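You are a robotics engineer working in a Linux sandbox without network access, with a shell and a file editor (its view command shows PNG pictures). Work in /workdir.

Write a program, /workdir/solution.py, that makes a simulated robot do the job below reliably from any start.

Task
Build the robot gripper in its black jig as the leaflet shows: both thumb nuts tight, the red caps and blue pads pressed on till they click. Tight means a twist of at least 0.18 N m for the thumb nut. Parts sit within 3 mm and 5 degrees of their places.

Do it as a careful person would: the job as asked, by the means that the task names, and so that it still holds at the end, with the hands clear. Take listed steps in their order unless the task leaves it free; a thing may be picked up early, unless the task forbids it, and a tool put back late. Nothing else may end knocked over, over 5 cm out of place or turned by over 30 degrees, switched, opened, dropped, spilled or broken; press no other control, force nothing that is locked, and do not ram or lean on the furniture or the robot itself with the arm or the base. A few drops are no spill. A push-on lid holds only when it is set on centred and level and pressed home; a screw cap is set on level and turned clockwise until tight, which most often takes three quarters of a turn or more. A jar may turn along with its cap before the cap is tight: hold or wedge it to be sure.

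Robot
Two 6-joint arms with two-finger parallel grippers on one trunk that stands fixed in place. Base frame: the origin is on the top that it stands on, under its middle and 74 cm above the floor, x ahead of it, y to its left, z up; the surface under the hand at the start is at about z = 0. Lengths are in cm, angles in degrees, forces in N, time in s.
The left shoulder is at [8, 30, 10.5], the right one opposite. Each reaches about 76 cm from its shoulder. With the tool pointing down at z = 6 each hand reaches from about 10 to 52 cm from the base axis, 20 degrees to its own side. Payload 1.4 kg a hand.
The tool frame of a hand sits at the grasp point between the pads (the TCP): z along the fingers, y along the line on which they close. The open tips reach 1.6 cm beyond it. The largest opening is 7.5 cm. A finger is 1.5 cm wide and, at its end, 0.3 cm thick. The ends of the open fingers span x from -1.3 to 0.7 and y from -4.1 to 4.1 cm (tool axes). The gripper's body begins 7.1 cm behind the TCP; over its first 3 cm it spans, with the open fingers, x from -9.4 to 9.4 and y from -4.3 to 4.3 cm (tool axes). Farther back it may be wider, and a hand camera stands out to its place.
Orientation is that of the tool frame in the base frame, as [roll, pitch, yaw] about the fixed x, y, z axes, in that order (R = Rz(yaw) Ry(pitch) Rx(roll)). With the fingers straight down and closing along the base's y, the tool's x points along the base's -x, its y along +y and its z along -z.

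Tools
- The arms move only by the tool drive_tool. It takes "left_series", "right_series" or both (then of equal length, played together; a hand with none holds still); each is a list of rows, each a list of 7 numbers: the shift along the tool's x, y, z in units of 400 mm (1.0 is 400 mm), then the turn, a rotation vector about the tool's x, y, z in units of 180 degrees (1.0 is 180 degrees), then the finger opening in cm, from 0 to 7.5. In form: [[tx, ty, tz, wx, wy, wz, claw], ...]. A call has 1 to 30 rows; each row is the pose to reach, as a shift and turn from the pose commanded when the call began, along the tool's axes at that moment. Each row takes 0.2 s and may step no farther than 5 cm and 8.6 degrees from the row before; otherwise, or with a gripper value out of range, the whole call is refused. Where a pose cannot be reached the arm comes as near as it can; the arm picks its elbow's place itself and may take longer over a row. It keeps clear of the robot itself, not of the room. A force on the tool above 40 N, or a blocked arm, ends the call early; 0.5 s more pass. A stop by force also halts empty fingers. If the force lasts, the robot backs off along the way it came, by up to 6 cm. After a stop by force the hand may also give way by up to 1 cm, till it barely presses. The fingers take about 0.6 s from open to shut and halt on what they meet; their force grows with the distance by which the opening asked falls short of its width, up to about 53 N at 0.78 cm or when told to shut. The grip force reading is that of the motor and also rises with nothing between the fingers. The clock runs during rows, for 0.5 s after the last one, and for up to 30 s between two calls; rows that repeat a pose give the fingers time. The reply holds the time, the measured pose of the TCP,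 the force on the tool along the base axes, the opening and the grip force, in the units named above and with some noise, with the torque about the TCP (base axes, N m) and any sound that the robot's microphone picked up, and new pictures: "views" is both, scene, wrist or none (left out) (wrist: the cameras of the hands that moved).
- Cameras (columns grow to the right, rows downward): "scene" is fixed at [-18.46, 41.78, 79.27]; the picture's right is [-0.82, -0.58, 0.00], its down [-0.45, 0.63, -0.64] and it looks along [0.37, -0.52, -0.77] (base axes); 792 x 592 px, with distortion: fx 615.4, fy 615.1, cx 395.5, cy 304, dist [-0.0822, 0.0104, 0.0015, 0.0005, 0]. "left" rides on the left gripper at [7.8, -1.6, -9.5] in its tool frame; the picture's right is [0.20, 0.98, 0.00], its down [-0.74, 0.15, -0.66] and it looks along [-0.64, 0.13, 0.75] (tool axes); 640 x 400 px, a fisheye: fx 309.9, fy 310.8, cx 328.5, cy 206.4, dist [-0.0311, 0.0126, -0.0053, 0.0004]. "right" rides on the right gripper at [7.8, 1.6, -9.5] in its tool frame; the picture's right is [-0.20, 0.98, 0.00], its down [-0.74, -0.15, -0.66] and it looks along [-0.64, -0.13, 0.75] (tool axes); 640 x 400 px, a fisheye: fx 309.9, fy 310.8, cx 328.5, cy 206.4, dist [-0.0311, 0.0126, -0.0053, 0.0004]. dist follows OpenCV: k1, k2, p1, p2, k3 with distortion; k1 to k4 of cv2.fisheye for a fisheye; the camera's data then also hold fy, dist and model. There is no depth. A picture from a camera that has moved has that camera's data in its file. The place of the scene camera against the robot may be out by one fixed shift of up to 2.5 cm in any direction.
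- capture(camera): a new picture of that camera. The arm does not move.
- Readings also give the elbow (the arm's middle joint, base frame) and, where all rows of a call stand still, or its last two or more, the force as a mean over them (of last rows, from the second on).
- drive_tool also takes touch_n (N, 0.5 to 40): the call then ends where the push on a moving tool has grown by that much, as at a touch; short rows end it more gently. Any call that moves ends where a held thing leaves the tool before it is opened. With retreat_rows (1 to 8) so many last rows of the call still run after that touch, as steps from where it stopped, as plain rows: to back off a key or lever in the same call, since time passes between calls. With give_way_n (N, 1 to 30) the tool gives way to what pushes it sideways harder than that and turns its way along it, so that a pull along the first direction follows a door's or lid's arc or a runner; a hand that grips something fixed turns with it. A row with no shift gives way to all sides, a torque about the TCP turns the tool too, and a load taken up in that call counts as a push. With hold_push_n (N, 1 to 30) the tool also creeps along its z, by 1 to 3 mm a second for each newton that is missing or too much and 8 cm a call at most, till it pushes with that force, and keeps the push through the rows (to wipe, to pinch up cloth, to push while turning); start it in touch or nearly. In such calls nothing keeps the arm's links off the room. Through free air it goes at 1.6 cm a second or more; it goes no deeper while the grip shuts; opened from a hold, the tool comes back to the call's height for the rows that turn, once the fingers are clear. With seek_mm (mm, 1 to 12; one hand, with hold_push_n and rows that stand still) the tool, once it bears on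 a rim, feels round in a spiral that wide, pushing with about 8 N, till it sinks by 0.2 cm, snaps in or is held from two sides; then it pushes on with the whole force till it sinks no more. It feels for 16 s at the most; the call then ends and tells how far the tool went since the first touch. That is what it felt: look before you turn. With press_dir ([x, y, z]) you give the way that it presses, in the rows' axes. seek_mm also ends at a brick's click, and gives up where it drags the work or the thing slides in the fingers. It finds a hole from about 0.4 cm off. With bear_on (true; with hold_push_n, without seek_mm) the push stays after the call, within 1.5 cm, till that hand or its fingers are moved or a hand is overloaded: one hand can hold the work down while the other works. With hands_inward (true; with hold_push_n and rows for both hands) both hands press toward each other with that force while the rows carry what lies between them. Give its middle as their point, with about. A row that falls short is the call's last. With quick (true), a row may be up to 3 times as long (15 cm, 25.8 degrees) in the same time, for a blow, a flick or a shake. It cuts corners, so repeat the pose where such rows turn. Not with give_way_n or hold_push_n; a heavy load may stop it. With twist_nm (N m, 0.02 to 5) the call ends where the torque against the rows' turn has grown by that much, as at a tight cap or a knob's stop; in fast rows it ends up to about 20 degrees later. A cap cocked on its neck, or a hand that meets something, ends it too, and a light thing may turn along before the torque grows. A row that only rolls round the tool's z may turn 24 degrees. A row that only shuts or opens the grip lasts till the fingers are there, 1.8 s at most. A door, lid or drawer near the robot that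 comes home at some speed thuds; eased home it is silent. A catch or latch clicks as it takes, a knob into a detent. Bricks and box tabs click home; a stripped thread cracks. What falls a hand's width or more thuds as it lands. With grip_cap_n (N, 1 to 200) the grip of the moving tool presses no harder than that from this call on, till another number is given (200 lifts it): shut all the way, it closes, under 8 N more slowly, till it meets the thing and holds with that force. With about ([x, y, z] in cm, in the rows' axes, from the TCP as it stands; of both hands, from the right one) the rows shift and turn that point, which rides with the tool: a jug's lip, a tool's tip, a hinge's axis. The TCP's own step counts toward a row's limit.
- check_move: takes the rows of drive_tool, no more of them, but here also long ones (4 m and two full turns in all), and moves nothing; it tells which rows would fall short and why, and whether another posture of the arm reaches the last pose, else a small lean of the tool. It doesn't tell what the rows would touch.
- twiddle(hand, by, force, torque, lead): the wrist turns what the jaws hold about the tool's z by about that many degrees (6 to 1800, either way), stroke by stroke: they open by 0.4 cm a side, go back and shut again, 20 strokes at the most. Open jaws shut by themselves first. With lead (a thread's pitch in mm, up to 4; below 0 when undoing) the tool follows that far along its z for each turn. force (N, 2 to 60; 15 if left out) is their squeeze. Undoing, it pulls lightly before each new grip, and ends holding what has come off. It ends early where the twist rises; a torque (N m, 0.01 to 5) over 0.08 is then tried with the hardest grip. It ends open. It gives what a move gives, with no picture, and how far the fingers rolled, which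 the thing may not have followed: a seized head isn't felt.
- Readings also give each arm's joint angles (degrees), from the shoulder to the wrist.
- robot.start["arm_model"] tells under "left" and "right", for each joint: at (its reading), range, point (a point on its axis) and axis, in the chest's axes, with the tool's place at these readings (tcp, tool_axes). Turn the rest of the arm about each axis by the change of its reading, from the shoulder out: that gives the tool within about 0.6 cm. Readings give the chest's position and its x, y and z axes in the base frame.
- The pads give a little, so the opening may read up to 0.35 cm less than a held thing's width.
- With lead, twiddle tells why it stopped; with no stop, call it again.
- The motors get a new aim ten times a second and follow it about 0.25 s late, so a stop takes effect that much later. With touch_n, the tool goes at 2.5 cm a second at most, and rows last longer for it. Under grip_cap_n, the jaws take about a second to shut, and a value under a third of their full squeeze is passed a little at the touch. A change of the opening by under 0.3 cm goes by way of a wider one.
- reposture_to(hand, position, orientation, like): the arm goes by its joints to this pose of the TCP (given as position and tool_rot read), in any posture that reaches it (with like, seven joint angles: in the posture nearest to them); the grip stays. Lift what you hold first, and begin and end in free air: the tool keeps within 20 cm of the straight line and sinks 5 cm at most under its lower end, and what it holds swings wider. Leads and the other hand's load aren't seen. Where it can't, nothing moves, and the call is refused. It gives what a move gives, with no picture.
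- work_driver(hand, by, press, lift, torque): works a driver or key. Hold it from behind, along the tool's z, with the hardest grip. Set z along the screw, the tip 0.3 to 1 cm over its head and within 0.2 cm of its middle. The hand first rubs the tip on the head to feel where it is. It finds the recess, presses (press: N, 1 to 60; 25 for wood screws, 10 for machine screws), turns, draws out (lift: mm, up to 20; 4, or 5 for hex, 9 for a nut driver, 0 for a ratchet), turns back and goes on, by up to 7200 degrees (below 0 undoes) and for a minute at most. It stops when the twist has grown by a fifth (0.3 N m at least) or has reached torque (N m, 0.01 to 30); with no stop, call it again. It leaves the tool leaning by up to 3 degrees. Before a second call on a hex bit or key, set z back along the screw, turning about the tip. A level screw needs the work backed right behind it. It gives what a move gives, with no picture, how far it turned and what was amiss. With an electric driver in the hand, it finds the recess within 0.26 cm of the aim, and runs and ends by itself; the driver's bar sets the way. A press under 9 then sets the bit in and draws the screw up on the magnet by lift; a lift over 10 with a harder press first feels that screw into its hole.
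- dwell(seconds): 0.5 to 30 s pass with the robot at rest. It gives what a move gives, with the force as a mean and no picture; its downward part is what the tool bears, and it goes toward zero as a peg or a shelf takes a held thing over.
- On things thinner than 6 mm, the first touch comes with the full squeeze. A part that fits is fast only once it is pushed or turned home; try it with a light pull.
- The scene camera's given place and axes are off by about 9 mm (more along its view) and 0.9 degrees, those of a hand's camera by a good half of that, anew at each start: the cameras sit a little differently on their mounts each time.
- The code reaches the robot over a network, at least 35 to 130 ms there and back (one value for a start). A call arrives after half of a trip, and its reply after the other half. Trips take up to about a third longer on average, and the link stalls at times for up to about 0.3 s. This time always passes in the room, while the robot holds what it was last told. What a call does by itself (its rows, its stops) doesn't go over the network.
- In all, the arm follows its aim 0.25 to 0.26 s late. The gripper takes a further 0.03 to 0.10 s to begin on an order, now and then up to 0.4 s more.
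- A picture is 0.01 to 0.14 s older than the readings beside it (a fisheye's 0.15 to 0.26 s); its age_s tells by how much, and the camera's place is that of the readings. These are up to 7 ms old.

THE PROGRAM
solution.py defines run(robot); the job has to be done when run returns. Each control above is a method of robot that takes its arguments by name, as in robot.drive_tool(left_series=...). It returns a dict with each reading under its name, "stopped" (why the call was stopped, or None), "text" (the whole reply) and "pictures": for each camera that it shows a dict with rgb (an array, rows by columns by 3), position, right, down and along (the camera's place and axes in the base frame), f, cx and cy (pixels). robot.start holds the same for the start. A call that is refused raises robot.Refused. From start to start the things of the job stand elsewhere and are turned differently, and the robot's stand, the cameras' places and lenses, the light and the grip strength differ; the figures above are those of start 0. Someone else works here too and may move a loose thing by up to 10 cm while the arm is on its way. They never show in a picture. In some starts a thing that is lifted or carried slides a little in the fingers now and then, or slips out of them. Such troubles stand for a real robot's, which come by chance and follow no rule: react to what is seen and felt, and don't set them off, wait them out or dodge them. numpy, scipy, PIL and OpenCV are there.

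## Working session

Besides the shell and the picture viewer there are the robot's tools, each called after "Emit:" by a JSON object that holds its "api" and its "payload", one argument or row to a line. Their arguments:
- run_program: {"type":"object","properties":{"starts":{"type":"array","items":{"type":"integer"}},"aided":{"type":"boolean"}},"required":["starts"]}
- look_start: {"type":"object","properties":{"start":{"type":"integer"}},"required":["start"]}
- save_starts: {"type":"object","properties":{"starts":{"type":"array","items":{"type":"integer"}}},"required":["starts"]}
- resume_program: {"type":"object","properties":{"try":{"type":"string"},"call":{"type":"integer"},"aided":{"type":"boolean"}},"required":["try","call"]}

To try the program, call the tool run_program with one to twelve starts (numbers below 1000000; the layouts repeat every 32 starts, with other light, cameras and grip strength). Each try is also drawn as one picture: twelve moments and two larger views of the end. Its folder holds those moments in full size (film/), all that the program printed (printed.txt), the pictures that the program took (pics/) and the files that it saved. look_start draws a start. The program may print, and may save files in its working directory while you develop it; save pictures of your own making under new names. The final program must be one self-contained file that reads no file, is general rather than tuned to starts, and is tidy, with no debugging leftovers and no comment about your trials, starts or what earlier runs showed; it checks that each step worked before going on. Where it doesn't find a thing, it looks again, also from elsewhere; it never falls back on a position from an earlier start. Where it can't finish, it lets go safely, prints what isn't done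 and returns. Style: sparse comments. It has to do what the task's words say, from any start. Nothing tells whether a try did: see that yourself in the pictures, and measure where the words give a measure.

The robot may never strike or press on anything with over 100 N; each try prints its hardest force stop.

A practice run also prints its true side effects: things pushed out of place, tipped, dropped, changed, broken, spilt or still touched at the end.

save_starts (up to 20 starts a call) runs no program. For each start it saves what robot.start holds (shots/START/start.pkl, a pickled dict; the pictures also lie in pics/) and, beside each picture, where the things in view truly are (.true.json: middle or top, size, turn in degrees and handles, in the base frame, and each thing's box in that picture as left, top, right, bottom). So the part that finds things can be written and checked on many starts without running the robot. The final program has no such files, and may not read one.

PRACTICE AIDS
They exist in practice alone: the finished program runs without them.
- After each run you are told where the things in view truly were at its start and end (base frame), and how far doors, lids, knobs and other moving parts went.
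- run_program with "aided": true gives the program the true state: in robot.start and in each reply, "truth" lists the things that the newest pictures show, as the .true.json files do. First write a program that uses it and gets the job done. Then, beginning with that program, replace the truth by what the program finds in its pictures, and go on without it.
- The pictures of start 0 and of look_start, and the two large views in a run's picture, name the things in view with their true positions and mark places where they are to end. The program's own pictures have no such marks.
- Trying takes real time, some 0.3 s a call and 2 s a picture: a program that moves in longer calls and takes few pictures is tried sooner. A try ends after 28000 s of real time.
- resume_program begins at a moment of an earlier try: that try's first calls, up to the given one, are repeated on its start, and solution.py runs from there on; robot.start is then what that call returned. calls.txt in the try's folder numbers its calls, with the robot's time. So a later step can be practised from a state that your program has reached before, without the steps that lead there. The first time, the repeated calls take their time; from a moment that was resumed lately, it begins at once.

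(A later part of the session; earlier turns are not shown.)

```bash
cd /workdir && cat src/h_scout.py src/i_grasp.py
```

```text
# ---------------------------------------------------------------- getting to know the bench

FOLDED = -20, 100, 80


class Scout:
    """Finds the jig, calibrates the arms on it and keeps track of the loose parts."""

    def __init__(self, robot):
        self.robot, self.cal, self.bench = robot, Calibration(), Bench()
        self.arms = [Arm(robot, i, self.cal, self.bench) for i in (0, 1)]
        self.arms[0].other, self.arms[1].other = self.arms[::-1]
        self.rng = np.random.default_rng(1)

    def find_jig(self):
        """Looks with the scene camera, then with the hands drawn in, sweeping them round."""
        pictures = [Picture(self.robot.start["pictures"]["scene"])]
        for swing in (0, 25, 50, -25, None):
            for picture in pictures:
                score, pose = spot_jig(picture, 6 * picture.lens.fisheye)
                if score > 0.42:
                    self.cal.expect_jig(pose)
                    return self.note_leaflet(find_leaflet(picture, JIG @ inv(pose) @ picture.given))
            if swing is None:
                raise Trouble("the jig is nowhere to be seen")
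            pictures = []
            for arm in self.arms:
                side = np.sign(arm.chain.base[1])
                arm.play([np.array([arm.rest[0] - side * swing, *FOLDED, 0, -40 * side])], look=True)
                pictures.append(View(arm).picture)
            pictures.insert(0, Picture(self.robot.capture(camera="scene")["pictures"]["scene"]))

    def viewpoints(self, arm, targets, distances, count, floor=ALOFT, pitches=(-35, 25)):
        """Clear tool poses whose camera looks at one of the targets."""
        found, around = [], arm.surroundings()
        sight = arm.mount[:3, :3] @ (0, -0.24, 0.97)
        for _ in range(40 * count):
            tool = tool_pose((0, 0, 0), self.rng.uniform(-180, 180), self.rng.uniform(*pitches), self.rng.uniform(-14, 14))
            target = targets[self.rng.integers(len(targets))]
            tool[:3, 3] = target - tool[:3, :3] @ (arm.mount[:3, 3] + sight * self.rng.uniform(*distances))
            q = arm.solve(tool, 6) if tool[2, 3] > floor else None
            if q is not None and (arm.room(q, OPEN, None, around) >= np.array([4, floor])).all():
                found.append((tool, q))
                if len(found) == count:
                    break
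        return found

    def choose_rest(self, arm):
        """A folded posture, as far from the parts and the other arm as the room allows."""
        around, best = arm.surroundings(), -np.inf
        for azimuth in np.arange(arm.chain.low[0] + 8, arm.chain.high[0] - 7, 12):
            q = np.array([azimuth, *FOLDED, 0, 0]) - self.cal.own(arm.index)[:6]
            hand = self.cal.tool(arm.index, q, 0 * q)[:2, 3]
            score = min(norm(hand), 45) + min(norm(hand - arm.other.foot[:2]), 65) - 0.08 * abs(azimuth)
            if arm.room(q, OPEN, None, around)[0] > 4 and score > best:
                best, arm.rest = score, q

    def park(self, arm):
        if not arm.resting:
            arm.travel(self.cal.tool(arm.index, arm.rest, arm.lash))

    def calibrate(self, arm):
        """Looks at the jig from varied postures; returns those in which it looked for parts too."""
        arm.drive([arm.reading] * 2, OPEN, look=True)
        knows_jaws, learnt, visited, searched = View(arm).learn_jaws(), 0, [arm.q], []
        targets = np.c_[self.rng.uniform(-4, 4, (30, 2)), np.zeros(30)]
        for attempt in range(14):
            floor = (10.5, 9, 8, ALOFT + 0.5)[min(learnt, 3)]
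            options = (self.viewpoints(arm, targets, (19, 32), 16, floor)
                       or self.viewpoints(arm, targets, (25, 48), 16, floor, (-10, 40)))
            if not options or learnt == 9:
                break
            novelty = [norm((np.array(visited) - q) * (1, 1, 1, 1, 2, 0.5), axis=1).min() - 0.1 * abs(q - arm.q).max()
                       for _, q in options]
            view = self.look(arm, options[int(np.argmax(novelty))][0])
            if view:
                visited.append(arm.q)
                knows_jaws = view.learn_jaws() if not knows_jaws or learnt in (2, 6) else True
                learnt += view.learn_jig() is not None
                if learnt > 2:
                    self.take_in(view)
                    searched.append(arm.q)
        return searched

    def look(self, arm, tool):
        try:
            arm.travel(tool, OPEN, look=True)
        except Trouble:
            return None
        return View(arm)

    def take_in(self, view):
        if self.bench.leaflet.quality < 0.5:
            self.note_leaflet(find_leaflet(view.picture, view.camera, view.blockers()))
        view.find_parts()

    def note_leaflet(self, leaflet):
        if leaflet.quality > max(0.38, self.bench.leaflet.quality):
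            self.bench.leaflet = leaflet

    def table_cells(self):
        (x0, y0), (x1, y1) = self.bench.FREE
        cells = np.stack(np.meshgrid(np.arange(x0 + 2, x1, 3), np.arange(y0 + 2, y1, 3), [0.7]), -1).reshape(-1, 3)
        robot = np.array([self.cal.stand[:3, 3], *(arm.foot for arm in self.arms)])
        return cells[(self.bench.distance(cells) > 0.8) & (cdist(cells[:, :2], robot[:, :2]).min(1) > 6)
                     & (self.bench.jig.shape.distance(cells - (0, 0, 1)) > 0.5)]

    def survey(self, arm, cells, weights, done, most=10):
        """Looks at the table's cells, the weightiest first, until `done`."""
        for _ in range(most):
            urge = weights.copy()
            for thing in self.bench.loose:
                urge[norm(cells - thing.centre, axis=1) < 3] *= 1 + 30 * (thing.quality <= 0.52)
            within = urge * (norm(cells - arm.foot, axis=1) < 78)
            if done() or within.sum() < 0.1:
                return
            targets = cells[self.rng.choice(len(cells), 40, p=within / within.sum())]
            options = self.viewpoints(arm, targets, (20, 38), 30, pitches=(-35, 35))
            sights = [arm.sees(q, cells) for _, q in options]
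            gains = [urge @ s / (1 + abs(q - arm.q).max() / 400) for s, (_, q) in zip(sights, options)]
            if not options or max(gains) < 0.04 * urge.sum():
                return
            k = int(np.argmax(gains))
            view = self.look(arm, options[k][0])
            weights *= 1 - sights[k] * (1 if view else 0.5)
            if view:
                self.take_in(view)

    def missing(self, wanted):
        return [kind for kind in set(wanted) if wanted.count(kind) > sum(t.kind == kind and t.quality > 0.52 for t in self.bench.loose)]

    def get_ready(self, wanted):
        """Finds the jig, calibrates both arms and maps the wanted parts."""
        self.find_jig()
        far, near = sorted(self.arms, key=lambda arm: -norm(arm.foot[:2]))
        self.choose_rest(far)
        self.choose_rest(near)
        cells = self.table_cells()
        weights = np.ones(len(cells))
        for arm in (far, near):
            self.park(arm.other)
            for q in self.calibrate(arm):
                weights *= 1 - 0.8 * arm.sees(q, cells)
            self.survey(arm, cells, weights, lambda: not self.missing(wanted), 8)


# ---------------------------------------------------------------- choosing grasps

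def grips(xs, ys, yaw, width, tips):
    """Spots at which a part is held, the hand's yaw there (None for any), its width, the fingertips' height."""
    return [((x, y), yaw, width, tips) for x in xs for y in ys]


GRIPS = {"palm": grips((2.3, -2.3, 3.1, -3.1), [0], 0, 4.97, 0.7), "pin": grips([0], [0], None, 0.8, 2.0),
         "left finger": grips([0], (2.5, 3.2), 90, 1.6, 0.3), "right finger": grips([0], (2.5, 3.2), 90, 1.6, 0.3),
         "link": grips([0], (0, 1.3, -1.3), 90, 1.56, 0.15), "cover": grips((0, 2.5, -2.5), [0], 0, 4.97, 0.15),
         "nut": grips([0], [0], None, 2.52, 0.7), "pad": grips([0], [0], 90, 1.5, 0.7), "cap": grips([0], [0], None, 1.47, 0.3)}
# Grips that are only good for getting a part out of a tight spot.
SPARE_GRIPS = {"palm": grips((4.4, -4.4), [0], 0, 4.97, 0.5), "cover": grips((4.4, -4.4), [0], 0, 4.97, 0.15),
               "link": grips([0], (2.6, -2.6), 90, 1.56, 0.15), "nut": grips([0], [0], None, 2.52, 1.05),
               "pad": grips([0], [0], 0, 3.0, 0.7) + grips([0], [0], 90, 1.5, 1.2),
               "left finger": grips([0], [0], None, 0.8, 1.8) + grips([-3.105], [-1.2], None, 0.8, 1.8) + grips([0], [6], 90, 0.5, 0.8),
               "right finger": grips([0], [0], None, 0.8, 1.8) + grips([3.105], [-1.2], None, 0.8, 1.8) + grips([0], [6], 90, 0.5, 0.8)}
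HOVER = 3.5


class Grasp:
    """The tool's pose in a part's frame as it takes the part, and once the shut jaws have squared the part up."""

    def __init__(self, kind, spot, yaw, width, tips, pitch, roll=0, skew=0):
        tips = 0.1 if roll and tips < 1 else tips
        self.kind, self.width, self.tips, self.pitch, self.roll, self.skew = kind, width, tips, pitch, roll, skew
        self.wide = (width + 1.3) / np.cos(rad(skew)) + 2 * abs(np.tan(rad(skew))) + abs(np.tan(rad(roll)))
        self.free = width + 0.9
        pinch = tips + 0.35 * np.cos(rad(pitch)) + 0.6 * abs(np.sin(rad(pitch)))
        self.square = tool_pose((*spot, pinch), yaw, pitch) @ shift(z=0.35 - TIP)
        self.tool = tool_pose((*spot, pinch + self.wide / 2 * abs(np.sin(rad(roll)))), yaw + skew, pitch, roll) @ shift(z=0.35 - TIP)
        self.cost = (abs(pitch) / 10 + (abs(pitch) > 20) + abs(roll) / 5 + abs(skew) / 8
                     + 0.3 * abs(norm(spot) - norm(GRIPS[kind][0][0])))

    @lru_cache(None)
    def fits(self):
        span = self.width / np.cos(rad(self.skew)) + 1.2 * abs(np.tan(rad(self.skew)))
        upper = self.tips + span * abs(np.sin(rad(self.roll)))
        if self.roll and upper > min(SHAPES[self.kind].points[:, 2].max() - 0.3, self.tips + 0.9):
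            return False
        return self.wide <= OPEN and gap_to([Thing(self.kind, np.eye(4))], jaw_shape(round(self.wide, 1)), self.tool) > 0.1


@lru_cache(None)
def grasps(kind, rough=False):
    found = []
    for spot, yaw, width, tips in GRIPS[kind] + SPARE_GRIPS.get(kind, []) * rough:
        yaws = [yaw, yaw + 180] if yaw is not None else range(0, 360, 20) if "finger" in kind else [0]
        pitches = (0, -8, 8, -15, 15, 22, 30) + (-22, 37) * rough
        rolls = (0, -10, 10, -20, 20) if rough and width < 4 and kind != "pin" else [0]
        skews = (0, -18, 18, -33, 33) if rough and yaw is not None else [0]
        found += [Grasp(kind, spot, a, width, tips, *lean) for a in yaws for lean in product(pitches, rolls, skews)]
    return sorted(found, key=lambda g: g.cost)


def twins(kind, pose):
    """The poses in which a part looks the same as at this one."""
    step = 15 if GRIPS[kind][0][1] is None else LOOKS[kind][2]
    return [pose @ turn(2, a) for a in range(0, 360, step)]


def backed(tool, height, upright):
    """The tool raised by this height, straight up or back along its fingers."""
    return shift(z=height) @ tool if upright else tool @ shift(z=height / tool[2, 2])


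def strain(arm, tool, opening, but=(), rise=HOVER, upright=True, least=1.2, leeway=0.08):
    """How awkward it is for the arm to come down to this pose; None if it cannot."""
    q = arm.solve(tool, 2.5)
    above = None if q is None else arm.solve(backed(tool, rise, upright), 2.5)
    if above is None:
        return None
    misses = np.array([norm(step[3:]) for T in arm.bench.failed if norm((step := to_vec(inv(T) @ tool))[:3]) < 2.5])
    around, balls = arm.surroundings(arm.other.rest), arm.balls(q, opening)[12:25]
    room = min(arm.room(joints, opening, None, around)[0] for joints in (q, above))
    room = min(room, 0.8 + (balls[:, 2] - balls[:, 3]).min())
    others = arm.bench.near(tool[:3, 3], 14, but) + [arm.bench.jig]
    for thing in others if room >= least else ():
        room = min(room, 1 + (thing.shape.distance(apply(inv(thing.pose), balls[:, :3])) - balls[:, 3]).min())
    gap = room >= least and gap_to(others, jaw_shape(round(opening, 1)), tool)
    if not gap >= leeway or (misses < 28).sum() > 1:
        return None
    return (8 / min(arm.chain.slack(q), arm.chain.slack(above)) + 3 / min(room, 4) + 0.2 / min(gap, 0.8)
            + abs(q[4]) / 30 + (1 + 3 * np.exp(-misses / 40)).sum())


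def easiest(options):
    return min((o for o in options if o[0] is not None), key=lambda o: o[0], default=None)


def in_view(arm, tool, spot):
    """Whether the leaflet leaves the camera of the hovering hand a view of this spot."""
    leaflet = arm.bench.leaflet
    eye, spot = apply(inv(leaflet.pose), [(backed(tool, HOVER, False) @ arm.mount)[:3, 3], (*spot[:2], 1.5)])
    return not leaflet.shape.hides(eye, spot[None], 0.7)[0]


def to_take(arm, grasp, pose, but=(), least=1.2):
    """The least strain with which this grasp takes the part at this pose, and the part's twin for it."""
    best = easiest((strain(arm, twin @ grasp.tool, grasp.wide, but, HOVER, grasp.kind == "pin", least, min(0.28, least / 3)), twin)
                   for twin in twins(grasp.kind, pose) if in_view(arm, twin @ grasp.tool, pose[:3, 3]))
    return best if best and grasp.fits() else None


def to_leave(arm, grasp, pose, but=(), least=1.2):
    return easiest((strain(arm, twin @ grasp.square, grasp.free, but, HOVER, True, least), twin)
                   for twin in twins(grasp.kind, pose))


def twin_of(way):
    if way is None:
        raise Trouble("there is no room for the hand")
    return way[1]
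```

```bash
cd /workdir && cat src/j_handle.py
```

```text
# ---------------------------------------------------------------- handling parts

GIVE = 0.09    # how far the arm yields to each newton
PINCH = shift(z=TIP - 0.35)


def nearest_twin(kind, pose, like):
    if GRIPS[kind][0][1] is None:
        return pose @ turn(2, yaw_of(like) - yaw_of(pose))
    return min(twins(kind, pose), key=lambda twin: abs(wrap(yaw_of(twin) - yaw_of(like))))


def lowest_tip(arm):
    return apply(arm.tool, [(x, y * (arm.width / 2 + 0.2), TIP) for x in (-0.6, 0.6) for y in (-1, 1)])[:, 2].min()


class Handler(Scout):
    """Fetches parts, by way of a free spot on the table where no single grasp will do."""

    def stock(self, kind):
        return [t for t in self.bench.loose if t.kind == kind]

    def seatings(self, kind, seat):
        """The arms and grasps with which a part can be left at this seat, the easiest first."""
        for least in (1.2, 0.5, 0.1):
            found = [(2 * put[0] + grasp.cost, arm, grasp) for grasp, arm in product(grasps(kind), self.arms)
                     if grasp.fits() and (put := to_leave(arm, grasp, seat, (), least))]
            if found:
                return sorted(found, key=lambda way: way[0])
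        raise Trouble("the place of the %s is out of reach" % kind)

    def direct_ways(self, things, seatings, gone=None):
        """Ways to carry one of these things straight to its seat: cost, arm, grasp and thing."""
        ways = []
        for cost, arm, grasp in seatings:
            if ways and min(ways)[0] < cost + 1.5:
                break
            for thing in things:
                take = to_take(arm, grasp, thing.pose, [thing, gone])
                if take:
                    extra = arm.resting / 2 + 9 * (thing.quality < 0.5)
                    ways.append((cost + take[0] + extra, len(ways), arm, grasp, thing))
        return sorted(ways)

    def rough_ways(self, things):
        """Ways to get hold of one of these things at all."""
        ways = []
        for least in (0.7, 0.1):
            for grasp in grasps(things[0].kind, True):
                if len(ways) > 12 and min(ways)[0] < grasp.cost + 2.5 or len(ways) > 80:
                    break
                for arm, thing in product(self.arms, things):
                    take = to_take(arm, grasp, thing.pose, [thing], least)
                    if take:
                        ways.append((take[0] + grasp.cost, len(ways), arm, grasp, thing))
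            if ways:
                break
        return sorted(ways)

    def sight(self, view, thing):
        """Finds a thing anew under the hovering hand, and trims the arm to the table there."""
        if thing.kind == "pin":
            return self.sight_pin(view, thing)
        self.bench.last_seen = spot = apply(thing.pose, thing.shape.points.mean(0))
        view.find_parts()
        kinds = ("left finger", "right finger") if "finger" in thing.kind else (thing.kind,)
        fits = [view.search(kind, spot) for kind in kinds] + [view.fit_loose(thing.kind, thing.pose)]
        seen = max(filter(None, fits), key=lambda t: t.quality, default=None)
        self.bench.loose[:] = [t for t in self.bench.loose if t is not thing]
        if seen is None or seen.fit.support < 0.6 or seen.quality < 0.42:
            raise Trouble("the %s is not where it was" % thing.kind)
        print(" seen %.2f %.2f" % (seen.quality, seen.fit.support), end="")  #DBG
        view.note(seen, surely=True)
        if seen.kind != thing.kind:
            raise Trouble("that was the other finger")
        view.arm.trim = seen.pose @ inv(view.camera @ seen.fit.pose)
        return seen

    def sight_pin(self, view, pin):
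        self.bench.loose[:] = [t for t in self.bench.loose if t.kind != "pin"]
        if not self.stock("rack"):
            raise Trouble("the rack is not where it was")
        rack = self.sight(view, max(self.stock("rack"), key=lambda t: t.quality))
        pin = min(self.stock("pin"), key=lambda t: norm(t.pose[:3, 3] - pin.pose[:3, 3]), default=pin)
        camera = view.arm.trim @ view.camera
        fit = Fit(view.picture, pin.shape, inv(camera) @ pin.pose, sure(0.08, 0.08, 0.03, 1, 1, 0.1),
                  view.blockers()[:1] + [(rack.shape, rack.fit.pose, -0.02)], (5, 3))
        print(" pin %.2f" % fit.support, end="")  #DBG
        if fit.support > 0.45:
            pin.pose = flat(*apply(camera @ fit.pose, (0, 0, 2.4))[:2], 0, pin.pose[2, 3])
        return pin

    def look_for(self, kind):
        """Searches round the place where a part was last seen, then everywhere."""
        cells, spot = self.table_cells(), self.bench.last_seen
        wanted = ["rack" if kind == "pin" else kind]
        self.bench.emptied.clear()
        for rack in self.stock("rack") * (kind == "pin"):
            self.bench.fill_rack(rack)
        for reach in (13, 200):
            weights = 1.0 * (norm(cells - spot, axis=1) < reach)
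            for arm in sorted(self.arms, key=lambda a: norm(a.foot - spot) + 15 * a.resting):
                if self.missing(wanted):
                    self.park(arm.other)
                    self.survey(arm, cells, weights, lambda: not self.missing(wanted))
            if self.stock(kind):
                return
        raise Trouble("no %s is to be found" % kind)

    def touch_down(self, arm):
        """Feels for the table with the fingertips and trims the arm's height to it."""
        if arm.move(shift(z=0.45 - lowest_tip(arm)) @ arm.tool) and lowest_tip(arm) > 1:
            raise Trouble("the hand cannot get down to the table")
        arm.press(3)
        print(" touch %.2f" % lowest_tip(arm), end="")  #DBG
        if abs(lowest_tip(arm)) > 0.55:
            raise Trouble("a fingertip landed on something")
        arm.trim = shift(z=-lowest_tip(arm)) @ arm.trim
        arm.rise(3 * GIVE + 0.1)

    def pick(self, arm, grasp, thing):
        kind, upright = thing.kind, thing.kind == "pin"
        print("\n%s %s p%d r%d s%d w%.1f" % (kind, arm.name, grasp.pitch, grasp.roll, grasp.skew, grasp.width), thing.centre[:2].round(), end="")  #DBG
        self.park(arm.other)
        aimed = twin_of(to_take(arm, grasp, thing.pose, [thing], 1.2) or to_take(arm, grasp, thing.pose, [thing], 0.05))
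        self.bench.failed.append(aimed @ grasp.tool)
        arm.travel(backed(aimed @ grasp.tool, HOVER, upright), grasp.wide, look=True)
        thing = self.sight(View(arm), thing)
        pose = nearest_twin(kind, thing.pose, aimed)
        tool, hover = pose @ grasp.tool, arm.tool
        self.bench.failed.pop()
        if norm(to_vec(inv(aimed) @ pose) / (1, 1, 1, 8, 8, 8)) > 1.2:
            raise Trouble("the %s lies otherwise than was thought" % kind)
        room = strain(arm, tool, grasp.wide, [thing], 2, upright, 0.05, 0.02)
        self.bench.failed.append(tool)
        if not room:
            raise Trouble("there is no room for the hand")
        try:
            arm.settle(backed(tool, 1.9, upright), 0.12)
            self.take_hold(arm, grasp, thing, tool)
            self.bench.failed.pop()
        finally:
            if not arm.held:
                arm.grip(grasp.wide)
            arm.rise(2.0 if upright else 0.7)
            arm.move(hover)

    def take_hold(self, arm, grasp, thing, tool):
        if grasp.tips < 1:
            arm.move(backed(tool, 0.45 - grasp.tips, False))
            self.touch_down(arm)
        arm.settle(tool, 0.1, 4)
        if grasp.roll:
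            narrow = max(grasp.width + 0.4, (grasp.wide + grasp.width) / 2 - 0.3)
            arm.move(shift(z=(narrow - grasp.wide) / 2 * abs(tool[2, 1])) @ tool, opening=narrow)
            if grasp.tips < 1:
                arm.press(2)
                arm.rise(GIVE)
        slip = to_vec(inv(tool) @ arm.tool) * (1, 0, not grasp.roll, 0, 1, 0)
        if grasp.roll or grasp.skew:
            arm.grip(0, grip_cap_n=8)
        arm.grip(0, grip_cap_n=200)
        print(" width %.2f" % arm.width, end="")  #DBG
        if thing.kind == "pin":
            self.bench.emptied.append(thing.pose[:3, 3])
            self.bench.loose[:] = [t for t in self.bench.loose if t is not thing]
        if not -0.4 < arm.width - grasp.width < (1.0 if grasp.skew or grasp.roll else 0.2):
            raise Trouble("the jaws missed the %s" % thing.kind)
        self.bench.loose[:] = [t for t in self.bench.loose if t is not thing]
        arm.held = Thing(thing.kind, inv(grasp.square @ from_vec(slip)))
        arm.held.width = grasp.width

    def feel_held(self, view, margin=0.06):
        """Finds how the held part lies between the jaws; returns the angle by which it has swung there."""
        arm, held = view.arm, view.arm.held
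        back, jaws, slack = inv(arm.mount), view.blockers()[:1], carried(PINCH, held.pose)

        def fit(slide, swing, *sigmas):
            start = back @ PINCH @ shift(z=slide) @ turn(1, swing) @ inv(PINCH) @ held.pose
            prior = np.linalg.inv(slack @ np.diag(np.square(sigmas)) @ slack.T)
            return Fit(view.picture, held.shape, start, prior, jaws, (8, 5, 3, 2), back @ held.pose)

        firm = fit(0, 0, 0.12, 0.04, 0.1, 0.6, 1.0, 0.6)
        slid = max((fit(z, a, 0.2, 0.05, 0.4, 0.8, 12, 0.8) for z in (0, 0.4) for a in (0, -10, 10, -22, 22)),
                   key=lambda f: f.support * f.seen)
        best = slid if slid.support > firm.support + margin and slid.seen > 0.8 * firm.seen else firm
        moved = to_vec(inv(PINCH) @ arm.mount @ best.pose @ inv(held.pose) @ PINCH)
        print(" held %.2f %.2f" % (firm.support, slid.support), moved[[0, 2, 4]], end="")  #DBG
        held.pose = arm.mount @ best.pose
        return moved[4]

    def free_spot(self, arm, grasp, thing, origin, seatings):
        """A pose on the table where this grasp can leave a thing, if possible one from which it gets to its seat."""
        cells, others = self.table_cells(), [t for t in self.bench.loose if t is not thing] + [self.bench.jig]
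        others += [Thing("foot", self.cal.stand @ shift(6, y), shape=FOOT_PLATE) for y in (30, -30)]
        free = np.min([t.shape.distance(apply(inv(t.pose), cells)) for t in others] + [self.bench.distance(cells) - 3], 0)
        spots = cells[(free > min(thing.shape.radius, 4) + 1) & (cells[:, 1] > -25)]
        awkward = np.maximum(abs(cdist(spots[:, :2], [a.foot[:2] for a in self.arms]) - 30) - 8, 0)
        awkward = awkward[:, arm.index] + awkward[:, [a.index for _, a, _ in seatings[:9]]].min(1)
        order = np.argsort(awkward + 0.3 * norm(spots - origin, axis=1) + self.rng.uniform(0, 6, len(spots)))
        options = []
        for spot in spots[np.r_[np.repeat(order[:40], 4), order[40:160]]]:
            pose = flat(*spot[:2], self.rng.uniform(0, 360)) @ shift(*-thing.shape.centre[:2])
            near = [t for t in others if norm(t.centre - spot) < t.shape.radius + thing.shape.radius + 3]
            put = gap_to(near, thing.shape, pose) > 1.6 and to_leave(arm, grasp, pose, but=[thing])
            if put:
                ways = self.direct_ways([Thing(thing.kind, pose, 1.0)], seatings, thing)
                options.append((put[0] + (ways[0][0] if ways else 99), put[1]))
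                if sum(cost < 99 for cost, _ in options) > 5:
                    break
        if not options:
            raise Trouble("no free spot for the %s" % thing.kind)
        return easiest(options)

    def put_down(self, arm, grasp, pose):
        held = arm.held
        print("\n  put down", pose[:2, 3].round(), end="")  #DBG
        arm.travel(shift(z=HOVER) @ pose @ grasp.square, look=True)
        view = View(arm)
        view.find_parts()
        if gap_to(self.bench.loose, held.shape, pose) < 0.7:
            raise Trouble("the spot for the %s is taken" % held.kind)
        self.feel_held(view)
        tool = pose @ inv(held.pose)
        tool = tool if arm.solve(tool, 1) is not None and arm.solve(shift(z=HOVER) @ tool, 1) is not None else pose @ grasp.square
        arm.move(shift(z=1.5) @ tool)
        arm.move(shift(z=0.6) @ tool)
        arm.press(3, 8)
        arm.rise(2 * GIVE)
        self.bench.loose.append(Thing(held.kind, on_table(arm.tool @ held.pose), 0.55))
        self.let_go(arm, max(grasp.free, arm.width + 1))

    def set_aside(self, arm, grasp, seatings):
        """Empties the hand: at a free spot if one can be reached, else gently where it is."""
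        for _ in range(4):
            with suppress(Trouble):
                if arm.held:
                    self.put_down(arm, grasp, self.free_spot(arm, grasp, arm.held, arm.tool[:3, 3], seatings)[1])
        if arm.held:
            self.bench.last_seen = arm.tool[:3, 3] * (1, 1, 0)
            arm.press(3, 30)
            self.let_go(arm, grasp.free)

    def let_go(self, arm, opening):
        arm.held = None
        arm.grip(opening)
        arm.rise(HOVER)

    def relay(self, things, seatings):
        """Moves one of these things to a spot from which it can be carried straight to its seat."""
        plans = []
        for cost, _, arm, grasp, thing in self.rough_ways(things)[:8]:
            with suppress(Trouble):
                onward, pose = self.free_spot(arm, grasp, thing, thing.centre, seatings)
                plans.append((cost + onward / 2, arm, grasp, thing, pose))
                if onward < 99:
                    break
        if not plans:
            self.bench.loose[:] = [t for t in self.bench.loose if t not in things]
            raise Trouble("the %s cannot be reached" % things[0].kind)
        _, arm, grasp, thing, pose = easiest(plans)
        try:
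            self.pick(arm, grasp, thing)
            self.put_down(arm, grasp, pose)
        finally:
            self.set_aside(arm, grasp, seatings)

    def way_to(self, kind, seatings):
        """The arm, grasp and thing with which to fill a seat."""
        if not self.stock(kind):
            self.look_for(kind)
        for _ in range(3):
            ways = self.direct_ways(self.stock(kind), seatings)
            if ways:
                return ways[0][2:]
            self.relay(self.stock(kind), seatings)
        raise Trouble("the %s cannot be brought to its place" % kind)
```

```bash
cd /workdir && cat src/k_build.py src/z_run.py src/g_find.py
```

```text
# ---------------------------------------------------------------- the job

# How far above its seat a part first meets what it goes onto.
ENTRY = {"palm": 0.6, "left finger": 0.85, "right finger": 0.85, "pin": 1.0, "link": 2.3, "cover": 1.65,
         "nut": 0.4, "pad": 1.3, "cap": 0.9}
COUNTS = {"palm": 1, "left finger": 1, "right finger": 1, "pin": 4, "link": 4, "cover": 1, "nut": 2, "pad": 2, "cap": 4}
# Pushes tried in turn: force, wiggle, and how high a part may then stand and yet be home.
PUSHES = (4, 0, 0.11), (3, 0.5, 0.13), (12, 0, 0.18), (4, 0.8, 0.22)
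START_PUSHES = (4, 0, 0.45), (3, 0.5, 0.45), (9, 0, 0.45), (4, 0.8, 0.45)
SNAP_PUSHES = (12, 0, -9), (6, 0.5, -9), (16, 0, -9), (6, 0.8, -9), (22, 0, 0.1)
THREAD = 0.48    # how far a nut goes down as it is turned
LEAD = 0.1
TIGHT = 0.40     # the twist aimed at; the readings are a tenth or so out


class NutHand:
    """Turns a nut about its stud in strokes, over the span of yaws that the arm has there."""

    WIDE = 3.3

    def __init__(self, arm, nut):
        self.arm, self.nut, self.sunk = arm, nut, 0.0
        out = nut.pose[:2, 3] - arm.foot[:2]
        yaws = deg(np.arctan2(out[1], out[0])) + np.arange(-125, 126, 5)
        runs, count = ndimage.label([bool(strain(arm, self.at(a), self.WIDE, arm.bench.built, 1.5)) for a in yaws])
        span = yaws[runs == 1 + np.argmax(np.bincount(runs)[1:])] if count else [0]
        self.first, self.last = min(span[-1], span[0] + 205), span[0]

    def at(self, yaw, above=0.0):
        x, y, z = self.nut.pose[:3, 3]
        return flat(x, y, yaw, max(z - self.sunk, JIG[2, 3] + 3.25) + above) @ grasps("nut")[0].square

    def sweep(self, end, above=0.0, **how):
        start = self.last - 40 + (yaw_of(self.arm.tool @ DOWN) - self.last + 40) % 360
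        way = [self.arm.solve(self.at(a, above), 0.3) for a in np.linspace(start, end, int(abs(end - start) / 4) + 2)[1:]]
        if any(q is None for q in way):
            raise Trouble("the nut is out of reach")
        return self.arm.play(way, **how)

    def nip_up(self):
        """Turns on in small steps; returns the twist that was last held."""
        arm, twists = self.arm, [0.0, 0.0]
        way = [arm.solve(self.at(a), -9) for a in np.arange(self.first, max(self.last, self.first - 120), -5)]
        for step in np.diff(way, axis=0):
            arm.play([arm.q + step])
            twists.append(arm.reply[arm.name + "_torque"][2])
            if min(twists[-2:]) >= TIGHT:
                break
        print(" nip", np.array(twists[2:]), arm.heard, end="")  #DBG
        return min(twists[-2:])

    def screw_down(self):
        arm, snug, twist, turned = self.arm, False, 0.0, 0.0
        self.sweep(self.first, 1.4)
        while twist < TIGHT and turned < 9 * 360:
            arm.settle(self.at(self.first), 0.1, 3)
            arm.grip(0, grip_cap_n=200 if snug else 28)
            if abs(arm.width - 2.45) > 0.3:
                raise Trouble("the jaws missed the nut")
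            turned += self.first - self.last
            self.sunk = LEAD * turned / 400
            if snug:
                twist = self.nip_up()
                snug = twist > TIGHT / 2
            else:
                snug = bool(self.sweep(self.last, twist_nm=0.15)) or arm.reply[arm.name + "_torque"][2] > 0.16
            print(" %d" % turned, end="")  #DBG
            arm.grip(self.WIDE)
            if twist < TIGHT:
                self.sweep(self.first)
        return twist


class Builder(Handler):
    def part(self, kind, n=0):
        return [t for t in self.bench.built if t.kind == kind][n]

    def post(self, n):
        return self.part(("right finger", "left finger")[n % 2]).pose @ shift(*both(POSTS)[n])

    def seat(self, kind, n):
        """Where the nth part of a kind is set, given how the earlier ones lie."""
        if kind == "palm":
            return JIG @ shift(0, PALM_Y)
        if "finger" in kind:
            return JIG @ shift(*both([KNUCKLE])[kind == "left finger"])
        palm = self.part("palm").pose
        if kind == "pin":
            return palm @ shift(*both(HOLES)[n], 0.35)
        if kind == "link":
            a, b = self.part("pin", n).pose[:2, 3], self.post(n)[:2, 3]
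            return flat(*(a + b) / 2, deg(np.arctan2(*(b - a)[::-1])) - 90, palm[2, 3] + 1.4)
        if kind == "cover":
            return palm @ shift(z=2.42)
        if kind == "nut":
            return palm @ shift(*both([STUD])[n], 3.25 + THREAD)
        return self.post(n) @ (shift(0, BLADE_Y, 0.6) if kind == "pad" else shift(z=2.4))

    def sight_jig(self, view, on_it=()):
        fit = view.learn_jig(on_it)
        view.arm.trim = JIG @ inv(view.camera @ fit.pose) if fit else np.eye(4)
        print(" jig %.2f" % fit.support if fit else " NOJIG", end="")  #DBG

    def push_home(self, arm, tool):
        """Presses the held part onto its seat, wiggling it if it catches; returns whether it went home."""
        kind, arm.heard, aside = arm.held.kind, "", (0, 0)
        for pushes in (START_PUSHES, SNAP_PUSHES) if kind in ("pad", "cap") else (PUSHES,):
            for force, wiggle, leeway in pushes:
                rows = 30 if wiggle else int(6 + 3 * np.clip(arm.tool[2, 3] - tool[2, 3], 0, 3))
                stop = arm.press(force, rows, wiggle, aside)
                print(" %d/%.1f" % (force, wiggle), arm.tool[:3, 3] - tool[:3, 3], arm.heard, end="")  #DBG
                *aside, sunk = tool[:3, 3] - arm.tool[:3, 3]
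                clicked = pushes is not PUSHES and "snap" in arm.heard
                home = clicked or -sunk < leeway * min(1 + ENTRY[kind] / 3, 1.5)
                if home or stop:
                    break
            if clicked or not home:
                break
        arm.rise(GIVE * (force - 1) * (not stop))
        return home

    def insert(self, arm, grasp, seat):
        """Brings the held part into its seat; returns the tool's pose there."""
        held, entry = arm.held, ENTRY[arm.held.kind]
        hover = entry + 1.1 + held.shape.radius / 5
        aimed = twin_of(to_leave(arm, grasp, seat, (), 0.05))
        arm.travel(shift(z=hover) @ aimed @ inv(held.pose), look=True)
        for attempt in range(4):
            view = View(arm)
            swung = self.feel_held(view, 0.16 if held.kind == "pin" and not attempt else 0.06)
            self.sight_jig(view)
            tool = aimed @ inv(held.pose)
            if not strain(arm, tool, grasp.free, (), hover, True, 0.02):
                raise Trouble("the %s lies askew in the hand" % held.kind)
            if abs(swung) < 5 or attempt > 1:
                arm.creep(shift(z=entry) @ tool)
                if self.push_home(arm, tool):
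                    return tool
                arm.rise(hover - (arm.tool[2, 3] - tool[2, 3]))
            arm.move(shift(z=hover) @ tool, look=True)
        self.bench.failed.append(tool)
        raise Trouble("the %s does not go into its place" % held.kind)

    def inspect(self, view, thing):
        """Notes just how a part lies in or over its seat; returns whether it is home."""
        self.sight_jig(view, [thing])
        camera, blockers = view.arm.trim @ view.camera, view.blockers(self.bench.built, 0.05)
        seen, long = inv(camera) @ thing.pose, thing.shape.radius > 3
        home = Fit(view.picture, thing.shape, seen, sure(0.12, 0.12, 0.03, 0.4, 0.4, 1.6), blockers, (6, 3, 2))
        prior = sure(0.3, 0.3, 0.4, 5, 5, 4) if long else sure(0.08, 0.08, 0.4, 2, 2, 2)
        off = max((Fit(view.picture, thing.shape, seen @ shift(z=z * ENTRY[thing.kind]), prior, blockers, (8, 5, 3, 2))
                   for z in (0.2, 0.5, 1)), key=lambda fit: fit.support)
        good = home.support > max(0.45, off.support - 0.1)
        print(" check %.2f %.2f %.0f" % (home.support, off.support, home.seen), to_vec(inv(seen) @ home.pose)[[0, 1, 5]], "" if good else to_vec(inv(seen) @ off.pose), end="")  #DBG
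        pose = camera @ (home if good else off).pose
        thing.pose = flat(*pose[:2, 3], yaw_of(pose), thing.pose[2, 3]) if good else pose
        return good

    def take_back(self, arm, held, tool):
        """Grips a part again that has not gone home, and lifts it off."""
        arm.settle(shift(z=2) @ tool, 0.12)
        arm.settle(tool, 0.1, 4)
        arm.grip(0)
        if abs(arm.width - held.width) > 0.35:
            self.let_go(arm, held.width + 0.9)
            raise Trouble("the jaws missed the %s" % held.kind)
        arm.held = held
        arm.rise(ENTRY[held.kind] + 1.5)

    def install(self, kind, n):
        seat = self.seat(kind, n)
        seatings = self.seatings(kind, seat)
        arm, grasp, thing = self.way_to(kind, seatings)
        try:
            self.pick(arm, grasp, thing)
            for attempt in range(3):
                tool, held, thing = self.insert(arm, grasp, seat), arm.held, Thing(kind, seat)
                arm.held = None
                arm.grip(grasp.free)
                arm.move(shift(z=HOVER) @ tool, look=True)
                if self.inspect(View(arm), thing) or "snap" in arm.heard or attempt == 2:
                    thing.pose = thing.pose if abs(thing.pose[2, 3] - seat[2, 3]) < 1e-6 else seat
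                    return self.bench.built.append(thing)
                pinch = apply(inv(seat) @ tool, PINCH[:3, 3])
                self.take_back(arm, held, shift(*apply(thing.pose, pinch) - apply(seat, pinch)) @ tool)
        except Trouble:
            self.set_aside(arm, grasp, seatings)
            raise

    def tighten(self, n):
        nut = self.part("nut", n)
        hand = max((NutHand(arm, nut) for arm in self.arms), key=lambda h: min(h.first - h.last, 150) - 40 * h.arm.resting)
        arm = hand.arm
        print("\ntighten", arm.name, hand.first - hand.last, end="")  #DBG
        if hand.first - hand.last < 30:
            raise Trouble("the nut cannot be turned")
        self.park(arm.other)
        arm.travel(hand.at(hand.first - 30, 1.4), hand.WIDE, look=True)
        self.sight_jig(View(arm))
        try:
            twist = hand.screw_down()
        finally:
            arm.grip(hand.WIDE, grip_cap_n=200)
            arm.rise(2.5, look=True)
        view = View(arm)
        self.sight_jig(view)
        seated = shift(z=self.part("palm").pose[2, 3] + 3.25 - nut.pose[2, 3]) @ nut.pose
        seen = inv(arm.trim @ view.camera) @ seated
        fits = [Fit(view.picture, nut.shape, seen @ shift(z=z), sure(0.05, 0.05, 0.4, 0.5, 0.5, 0.1), view.blockers(), (5, 3)) for z in (0, THREAD)]
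        height = (inv(seen) @ max(fits, key=lambda f: f.support).pose)[2, 3]
        print(" twist %.2f height %.2f %.2f %.2f" % (twist, height, fits[0].support, fits[1].support), end="")  #DBG
        nut.pose = shift(z=np.clip(height, 0, THREAD)) @ seated
        if twist < TIGHT or height > 0.6 * THREAD:
            raise Trouble("the nut is not down and tight")

    def persist(self, step, *what):
        self.bench.failed.clear()
        for _ in range(14):
            try:
                return step(*what)
            except Trouble as trouble:
                last = trouble
                print(" TROUBLE", trouble, end="")  #DBG
        raise last

    def build(self, steps):
        """Works through the list of steps, taking each off it once it is done."""
        while steps:
            kind, n = steps[0]
            self.persist(self.tighten, n) if kind == "tight nut" else self.persist(self.install, kind, n)
            steps.pop(0)
            checkpoint(self, kind)  #DBG

    def stand_back(self):
        for arm in self.arms:
            with suppress(Trouble):
                self.park(arm)


def leaflet_steps():
    steps = []
    for kind, count in COUNTS.items():
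        for n in range(count):
            steps += [(kind, n)] + [("tight nut", n)] * (kind == "nut")
    return steps


def run(robot):
    cv2.setNumThreads(1)
    builder, steps = Builder(robot), leaflet_steps()
    try:
        builder.get_ready(["rack"] + [kind for kind, _ in steps if kind in LOOKS])
        builder.build(steps)
    except Trouble as trouble:
        print("Stopped: %s. Not done: %s." % (trouble, ", ".join("%s %d" % (kind, n + 1) for kind, n in steps)))
    builder.stand_back()


# ---------------------------------------------------------------- looking

def lock_on(picture, shape, poses, reach, blockers=(), every=2):
    """The best of these poses once each has been slid over the picture, and its score."""
    best = 0.0, poses[0]
    for pose in poses:
        trace = Trace(picture, shape, pose, blockers, every)
        if len(trace.p) > 4:
            step, score = trace.slide(reach)
            if score > best[0]:
                best = score, panned(picture, pose, trace.uv.mean(0), step)
    return best


def spot_jig(picture, slop):
    """The jig's pose in the robot's base frame, from a camera whose axes are off by up to `slop` degrees."""
    cell, shape = 0.6, SHAPES["jig"]
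    xy = np.stack(np.meshgrid(np.arange(-35, 85, cell), np.arange(-70, 70, cell)), -1)
    points = apply(inv(picture.given), np.dstack([xy, np.full(xy.shape[:2], JIG[2, 3])]))
    uv = picture.lens.project(points)
    shown = picture.lens.shows(uv) & (points[..., 2] > 1)
    light = sample(cv2.GaussianBlur(picture.colour[..., 0], (0, 0), 1), uv)
    dark = (np.clip((0.5 - light / np.percentile(light[shown], 70)) / 0.15, -1, 1) * shown).astype(np.float32)
    patch, scores = np.stack(np.meshgrid(*[np.arange(-28, 29) * cell] * 2), -1), []
    for yaw in range(0, 180, 6):
        outside = (abs(patch @ turn(2, yaw)[:2, :2]) - (9.5, 10.7)).max(-1)
        plate, ring = outside < 0, (outside > 0.3) & (outside < 2.5)
        scores.append(cv2.filter2D(dark, -1, plate / plate.sum() - ring / ring.sum(), borderType=cv2.BORDER_CONSTANT))
    scores = np.array(scores)
    peaks = np.argwhere((scores == ndimage.maximum_filter(scores, (5, 9, 9), mode="wrap")) & (scores > 0.5))
    best = 0.0, None
    for k, row, column in sorted(peaks, key=lambda i: -scores[tuple(i)])[:6]:
        for flip in (0, 180):
            pose = inv(picture.given) @ flat(*xy[row, column], 6 * k + flip) @ JIG
            tries = [pose @ flat(0, 0, a, z) for a in np.arange(-3 - slop, 4 + slop, 3) for z in np.arange(-slop, slop + 1, 3) / 2]
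            pose = lock_on(picture, shape, tries, 12 + 4 * slop, every=3)[1]
            fit = Fit(picture, shape, pose, sure(2, 2, 1.5, 1 + slop, 1 + slop, 5), reaches=(5 + slop, 5, 3, 2))
            score = fit.support * fit.seen / fit.whole
            if score > best[0]:
                best = score, picture.given @ fit.pose
    return best


# A part's colour against the table's, as log(red / green) and log(blue / green).
TINTS = {"table": (0, 0), "grey": (-0.04, 0.15), "cap": (1.0, -0.04), "link": (0.6, -0.9), "nut": (0.17, -0.65),
         "pad": (-0.95, 0.55), "cover": (-0.48, 0.53)}
# Each kind's tint, its area from above and the turn after which it looks the same.
LOOKS = {"palm": ("grey", 62, 360), "left finger": ("grey", 18, 360), "right finger": ("grey", 18, 360),
         "rack": ("grey", 52, 180), "cover": ("cover", 56, 360), "link": ("link", 11.5, 180),
         "pad": ("pad", 4.5, 180), "nut": ("nut", 5, 0), "cap": ("cap", 1.8, 0)}
CELL = 0.25


def on_table(pose):
    return flat(*pose[:2, 3], yaw_of(pose))


def find_leaflet(picture, camera, blockers=()):
    """The leaflet's best-fitting place behind the jig."""
    shape, back, best = SHAPES["leaflet"], inv(camera), Thing("leaflet", np.eye(4))
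    steps = np.stack(np.meshgrid(np.arange(-5, 5, 0.35), np.arange(-4, 4, 0.35), [0.0]), -1).reshape(-1, 1, 3)
    for x in (-6, 4):
        for yaw in np.arange(-6, 7, 1.5):
            pose = flat(x, 19, yaw)
            trace = Trace(picture, shape, back @ pose, blockers, 3)
            if trace.weight.sum() < 0.3 * trace.whole:
                break
            scores = trace.scores(picture.lens.project(apply(back, apply(pose, trace.p) + steps)))
            if scores.max() > best.quality:
                best = Thing("leaflet", shift(*steps[scores.argmax(), 0]) @ pose, scores.max())
    return best


class View:
    """A hand camera's picture, with the arm's state when it was taken."""

    def __init__(self, arm):
        self.arm, self.cal, self.bench = arm, arm.cal, arm.bench
        self.picture = Picture(arm.reply["pictures"][arm.name])
        self.state, self.jaws = (arm.index, arm.q, arm.lash), jaw_shape(round(arm.width, 1))

    @property
    def camera(self):
        return self.cal.tool(*self.state) @ self.arm.mount

    def blockers(self, things=(), margin=0.12):
        back, held = inv(self.camera), self.arm.held
        found = [(self.jaws, inv(self.arm.mount), 0.15)] + [(t.shape, back @ t.pose, margin) for t in things]
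        return found + ([(held.shape, inv(self.arm.mount) @ held.pose, 0.2)] if held else [])

    def prior(self, seen, *sigmas):
        return np.linalg.inv(self.cal.doubt(*self.state, seen) + np.diag(np.square(sigmas)))

    def learn_jaws(self):
        pose = inv(self.arm.mount)
        tries = [pose @ flat(0, 0, a) @ shift(-0.64 * d, 0, 0.75 * d) for a in (-2, 0, 2) for d in (-1, -0.5, 0, 0.5, 1)]
        start = lock_on(self.picture, self.jaws, tries, 45)[1]
        fit = Fit(self.picture, self.jaws, start, sure(0.6, 0.6, 0.6, 2, 2, 2), reaches=(12, 6, 3, 2), mean=pose)
        if fit.support > 0.6:
            self.cal.learn("jaws", *self.state, fit)
        return fit.support > 0.6

    def learn_jig(self, on_it=()):
        shape, pose = SHAPES["jig"], inv(self.camera) @ JIG
        blockers, start = self.blockers([*self.bench.built, *on_it], 0.3), pose
        spread = np.sqrt(np.diag(self.cal.doubt(*self.state, pose)))
        if spread[:2].max() > 0.2:
            yaws, lifts = np.arange(-int(spread[5]), int(spread[5]) + 1) * 2.5, np.arange(-int(spread[2] * 2), int(spread[2] * 2) + 1)
            start = lock_on(self.picture, shape, [pose @ flat(0, 0, a, z) for a in yaws for z in lifts], 60, blockers, 3)[1]
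        reaches = (12, 8, 5, 3) if spread[:2].max() > 0.2 else (6, 3)
        fit = Fit(self.picture, shape, start, self.prior(pose, *[0.1] * 6) / 4, blockers, reaches, pose)
        if fit.support < 0.68 or fit.seen < 90:
            return None
        self.cal.learn("jig", *self.state, fit)
        return fit

    def table_map(self):
        """The table from above: each cell's place, and its tint's number or -1 where it is not seen."""
        (x0, y0), (x1, y1) = self.bench.FREE
        cells = np.stack(np.meshgrid(np.arange(x0, x1, CELL), np.arange(y0, y1, CELL), [0.7]), -1)[:, :, 0]
        coarse = cells[2::4, 2::4]
        shown = self.arm.sees(self.state[1], coarse.reshape(-1, 3)).reshape(coarse.shape[:2])
        shown = np.kron(shown, np.ones((4, 4))) > 0
        tints = np.full(shown.shape, -1)
        if shown.sum() > 1000:
            rgb = sample(cv2.GaussianBlur(self.picture.rgb, (0, 0), 1.0), self.picture.lens.project(apply(inv(self.camera), cells[shown])))
            logs = np.log(rgb + np.float32(8))
            chroma = logs[:, ::2] - logs[:, 1:2]
            chroma -= np.median(chroma[(logs[:, 1] > np.percentile(logs[:, 1], 80) - 0.7) & (chroma[:, 1] < np.percentile(chroma[:, 1], 70))], 0)
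            tints[shown] = cdist(chroma * (1, 0.7), np.array(list(TINTS.values())) * (1, 0.7)).argmin(1)
        return cells, tints

    def fit_loose(self, kind, pose):
        """A part refined from about this pose on the table, or None."""
        shape, seen = SHAPES[kind], inv(self.camera) @ pose
        prior = self.prior(seen, 1, 1, 0.03, 0.2, 0.2, 12 if LOOKS[kind][2] else 0.1)
        fit = Fit(self.picture, shape, seen, prior, self.blockers(self.bench.screens(pose[:3, 3])), (5, 3, 2))
        if fit.support < 0.55 or fit.seen < 0.35 * fit.whole:
            return None
        share = min(1.0, fit.seen / Trace(self.picture, shape, fit.pose).weight.sum(), 1.6 * fit.seen / fit.whole)
        thing = Thing(kind, on_table(self.camera @ fit.pose), fit.support * share ** 0.5 - norm(fit.pose[:3, 3]) / 200)
        thing.fit = fit
        return thing

    def search(self, kind, spot, axis=None):
        """The best fit of this kind of part near a spot on the table, at any turn or along an axis."""
        shape, back, period = SHAPES[kind], inv(self.camera), LOOKS[kind][2]
        yaws = np.arange(0, period or 1, 8.0 if shape.radius > 3 else 15.0)
        if axis is not None:
            yaws = [a + axis + b for a in range(0, period, 180) for b in np.arange(-16, 17, 4)]
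        reach = int(np.clip((0.5 + shape.radius / 3) * self.picture.lens.f[0] / norm(apply(back, spot)), 5, 45))
        blockers, tries = self.blockers(self.bench.screens(spot)), []
        for yaw in yaws:
            pose = flat(*spot[:2], yaw) @ shift(*-shape.points[:, :2].mean(0))
            trace = Trace(self.picture, shape, back @ pose, blockers, 2 if shape.radius > 3 else 1)
            if trace.weight.sum() > 0.25 * trace.whole:
                step, score = trace.slide(reach)
                centre = apply(pose, shape.centre)
                ray = self.camera[:3, :3] @ self.picture.lens.rays(self.picture.lens.project(apply(back, centre)) + step)
                moved = self.camera[:3, 3] + ray * (centre[2] - self.camera[2, 3]) / ray[2]
                tries.append((score, shift(*moved - centre) @ pose))
        fits = [self.fit_loose(kind, pose) for _, pose in sorted(tries, key=lambda t: -t[0])[:4]]
        return max(filter(None, fits), key=lambda t: t.quality, default=None)

    def blobs(self, cells, tints):
        """Patches that are not table: the kinds each may be, its middle, and its axis if it has one."""
        for number, tint in list(enumerate(TINTS))[1:]:
            mask = cv2.morphologyEx(np.uint8(tints == number), cv2.MORPH_CLOSE, np.ones((3, 3)))
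            mask = cv2.morphologyEx(mask, cv2.MORPH_OPEN, np.ones((3, 3)))
            labels, count = ndimage.label(cv2.dilate(mask, np.ones((3, 3))))
            for label in range(1, count + 1):
                points = cells[(labels == label) & (mask > 0)]
                kinds = [kind for kind, (t, area, _) in LOOKS.items() if t == tint and 0.35 < len(points) * CELL ** 2 / area < 2 + 3 / area ** 0.5]
                if kinds:
                    sizes, axes = np.linalg.eigh(np.cov(points[:, :2].T))
                    yield kinds, points.mean(0), deg(np.arctan2(axes[1, 1], axes[0, 1])) if sizes[1] > 3.5 * sizes[0] else None

    def find_parts(self):
        """Brings the list of loose parts up to date with this picture."""
        cells, tints = self.table_map()
        loose = self.bench.loose
        for thing in list(loose):
            under = tints[norm(cells[..., :2] - apply(thing.pose, thing.shape.points.mean(0))[:2], axis=-1) < 1.6]
            if thing.kind in LOOKS and (under == 0).all():
                loose.remove(thing)
        for kinds, spot, axis in self.blobs(cells, tints):
            best = max((t for t in loose if t.kind in kinds and norm(t.centre - spot) < 1 + t.shape.radius / 3),
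                       key=lambda t: t.quality, default=None)
            if best and best.quality > 0.75 - norm(spot - self.camera[:3, 3]) / 200:
                best = self.fit_loose(best.kind, best.pose)
            else:
                best = None
            if best is None:
                found = [self.search(kind, spot, {"link": axis and axis + 90, "rack": axis, "cover": axis}.get(kind)) for kind in kinds]
                best = max(filter(None, found), key=lambda t: t.quality, default=None)
            if best and best.quality > 0.4:
                self.note(best)

    def note(self, thing, surely=False):
        """Enters a part in the list, unless a better sighting claims its place and is not belied here."""
        rivals = [t for t in self.bench.loose if t.kind in LOOKS and norm(t.centre - thing.centre) < 9
                  and (norm(t.centre - thing.centre) < 1 or gap_to([t], thing.shape, thing.pose) < -0.2)]
        if thing.fit.support > 0.7 and thing.fit.seen > 80 and thing.quality > 0.55:
            self.cal.learn(thing.kind, *self.state, thing.fit)
        for rival in () if surely else rivals:
            if rival.quality > thing.quality and (thing.quality < 0.55 or self.fit_loose(rival.kind, rival.pose)):
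                return
        self.bench.loose[:] = [t for t in self.bench.loose if t not in rivals] + [thing]
        if thing.kind == "rack" and (surely or thing.quality > 0.5):
            self.bench.fill_rack(thing)
```

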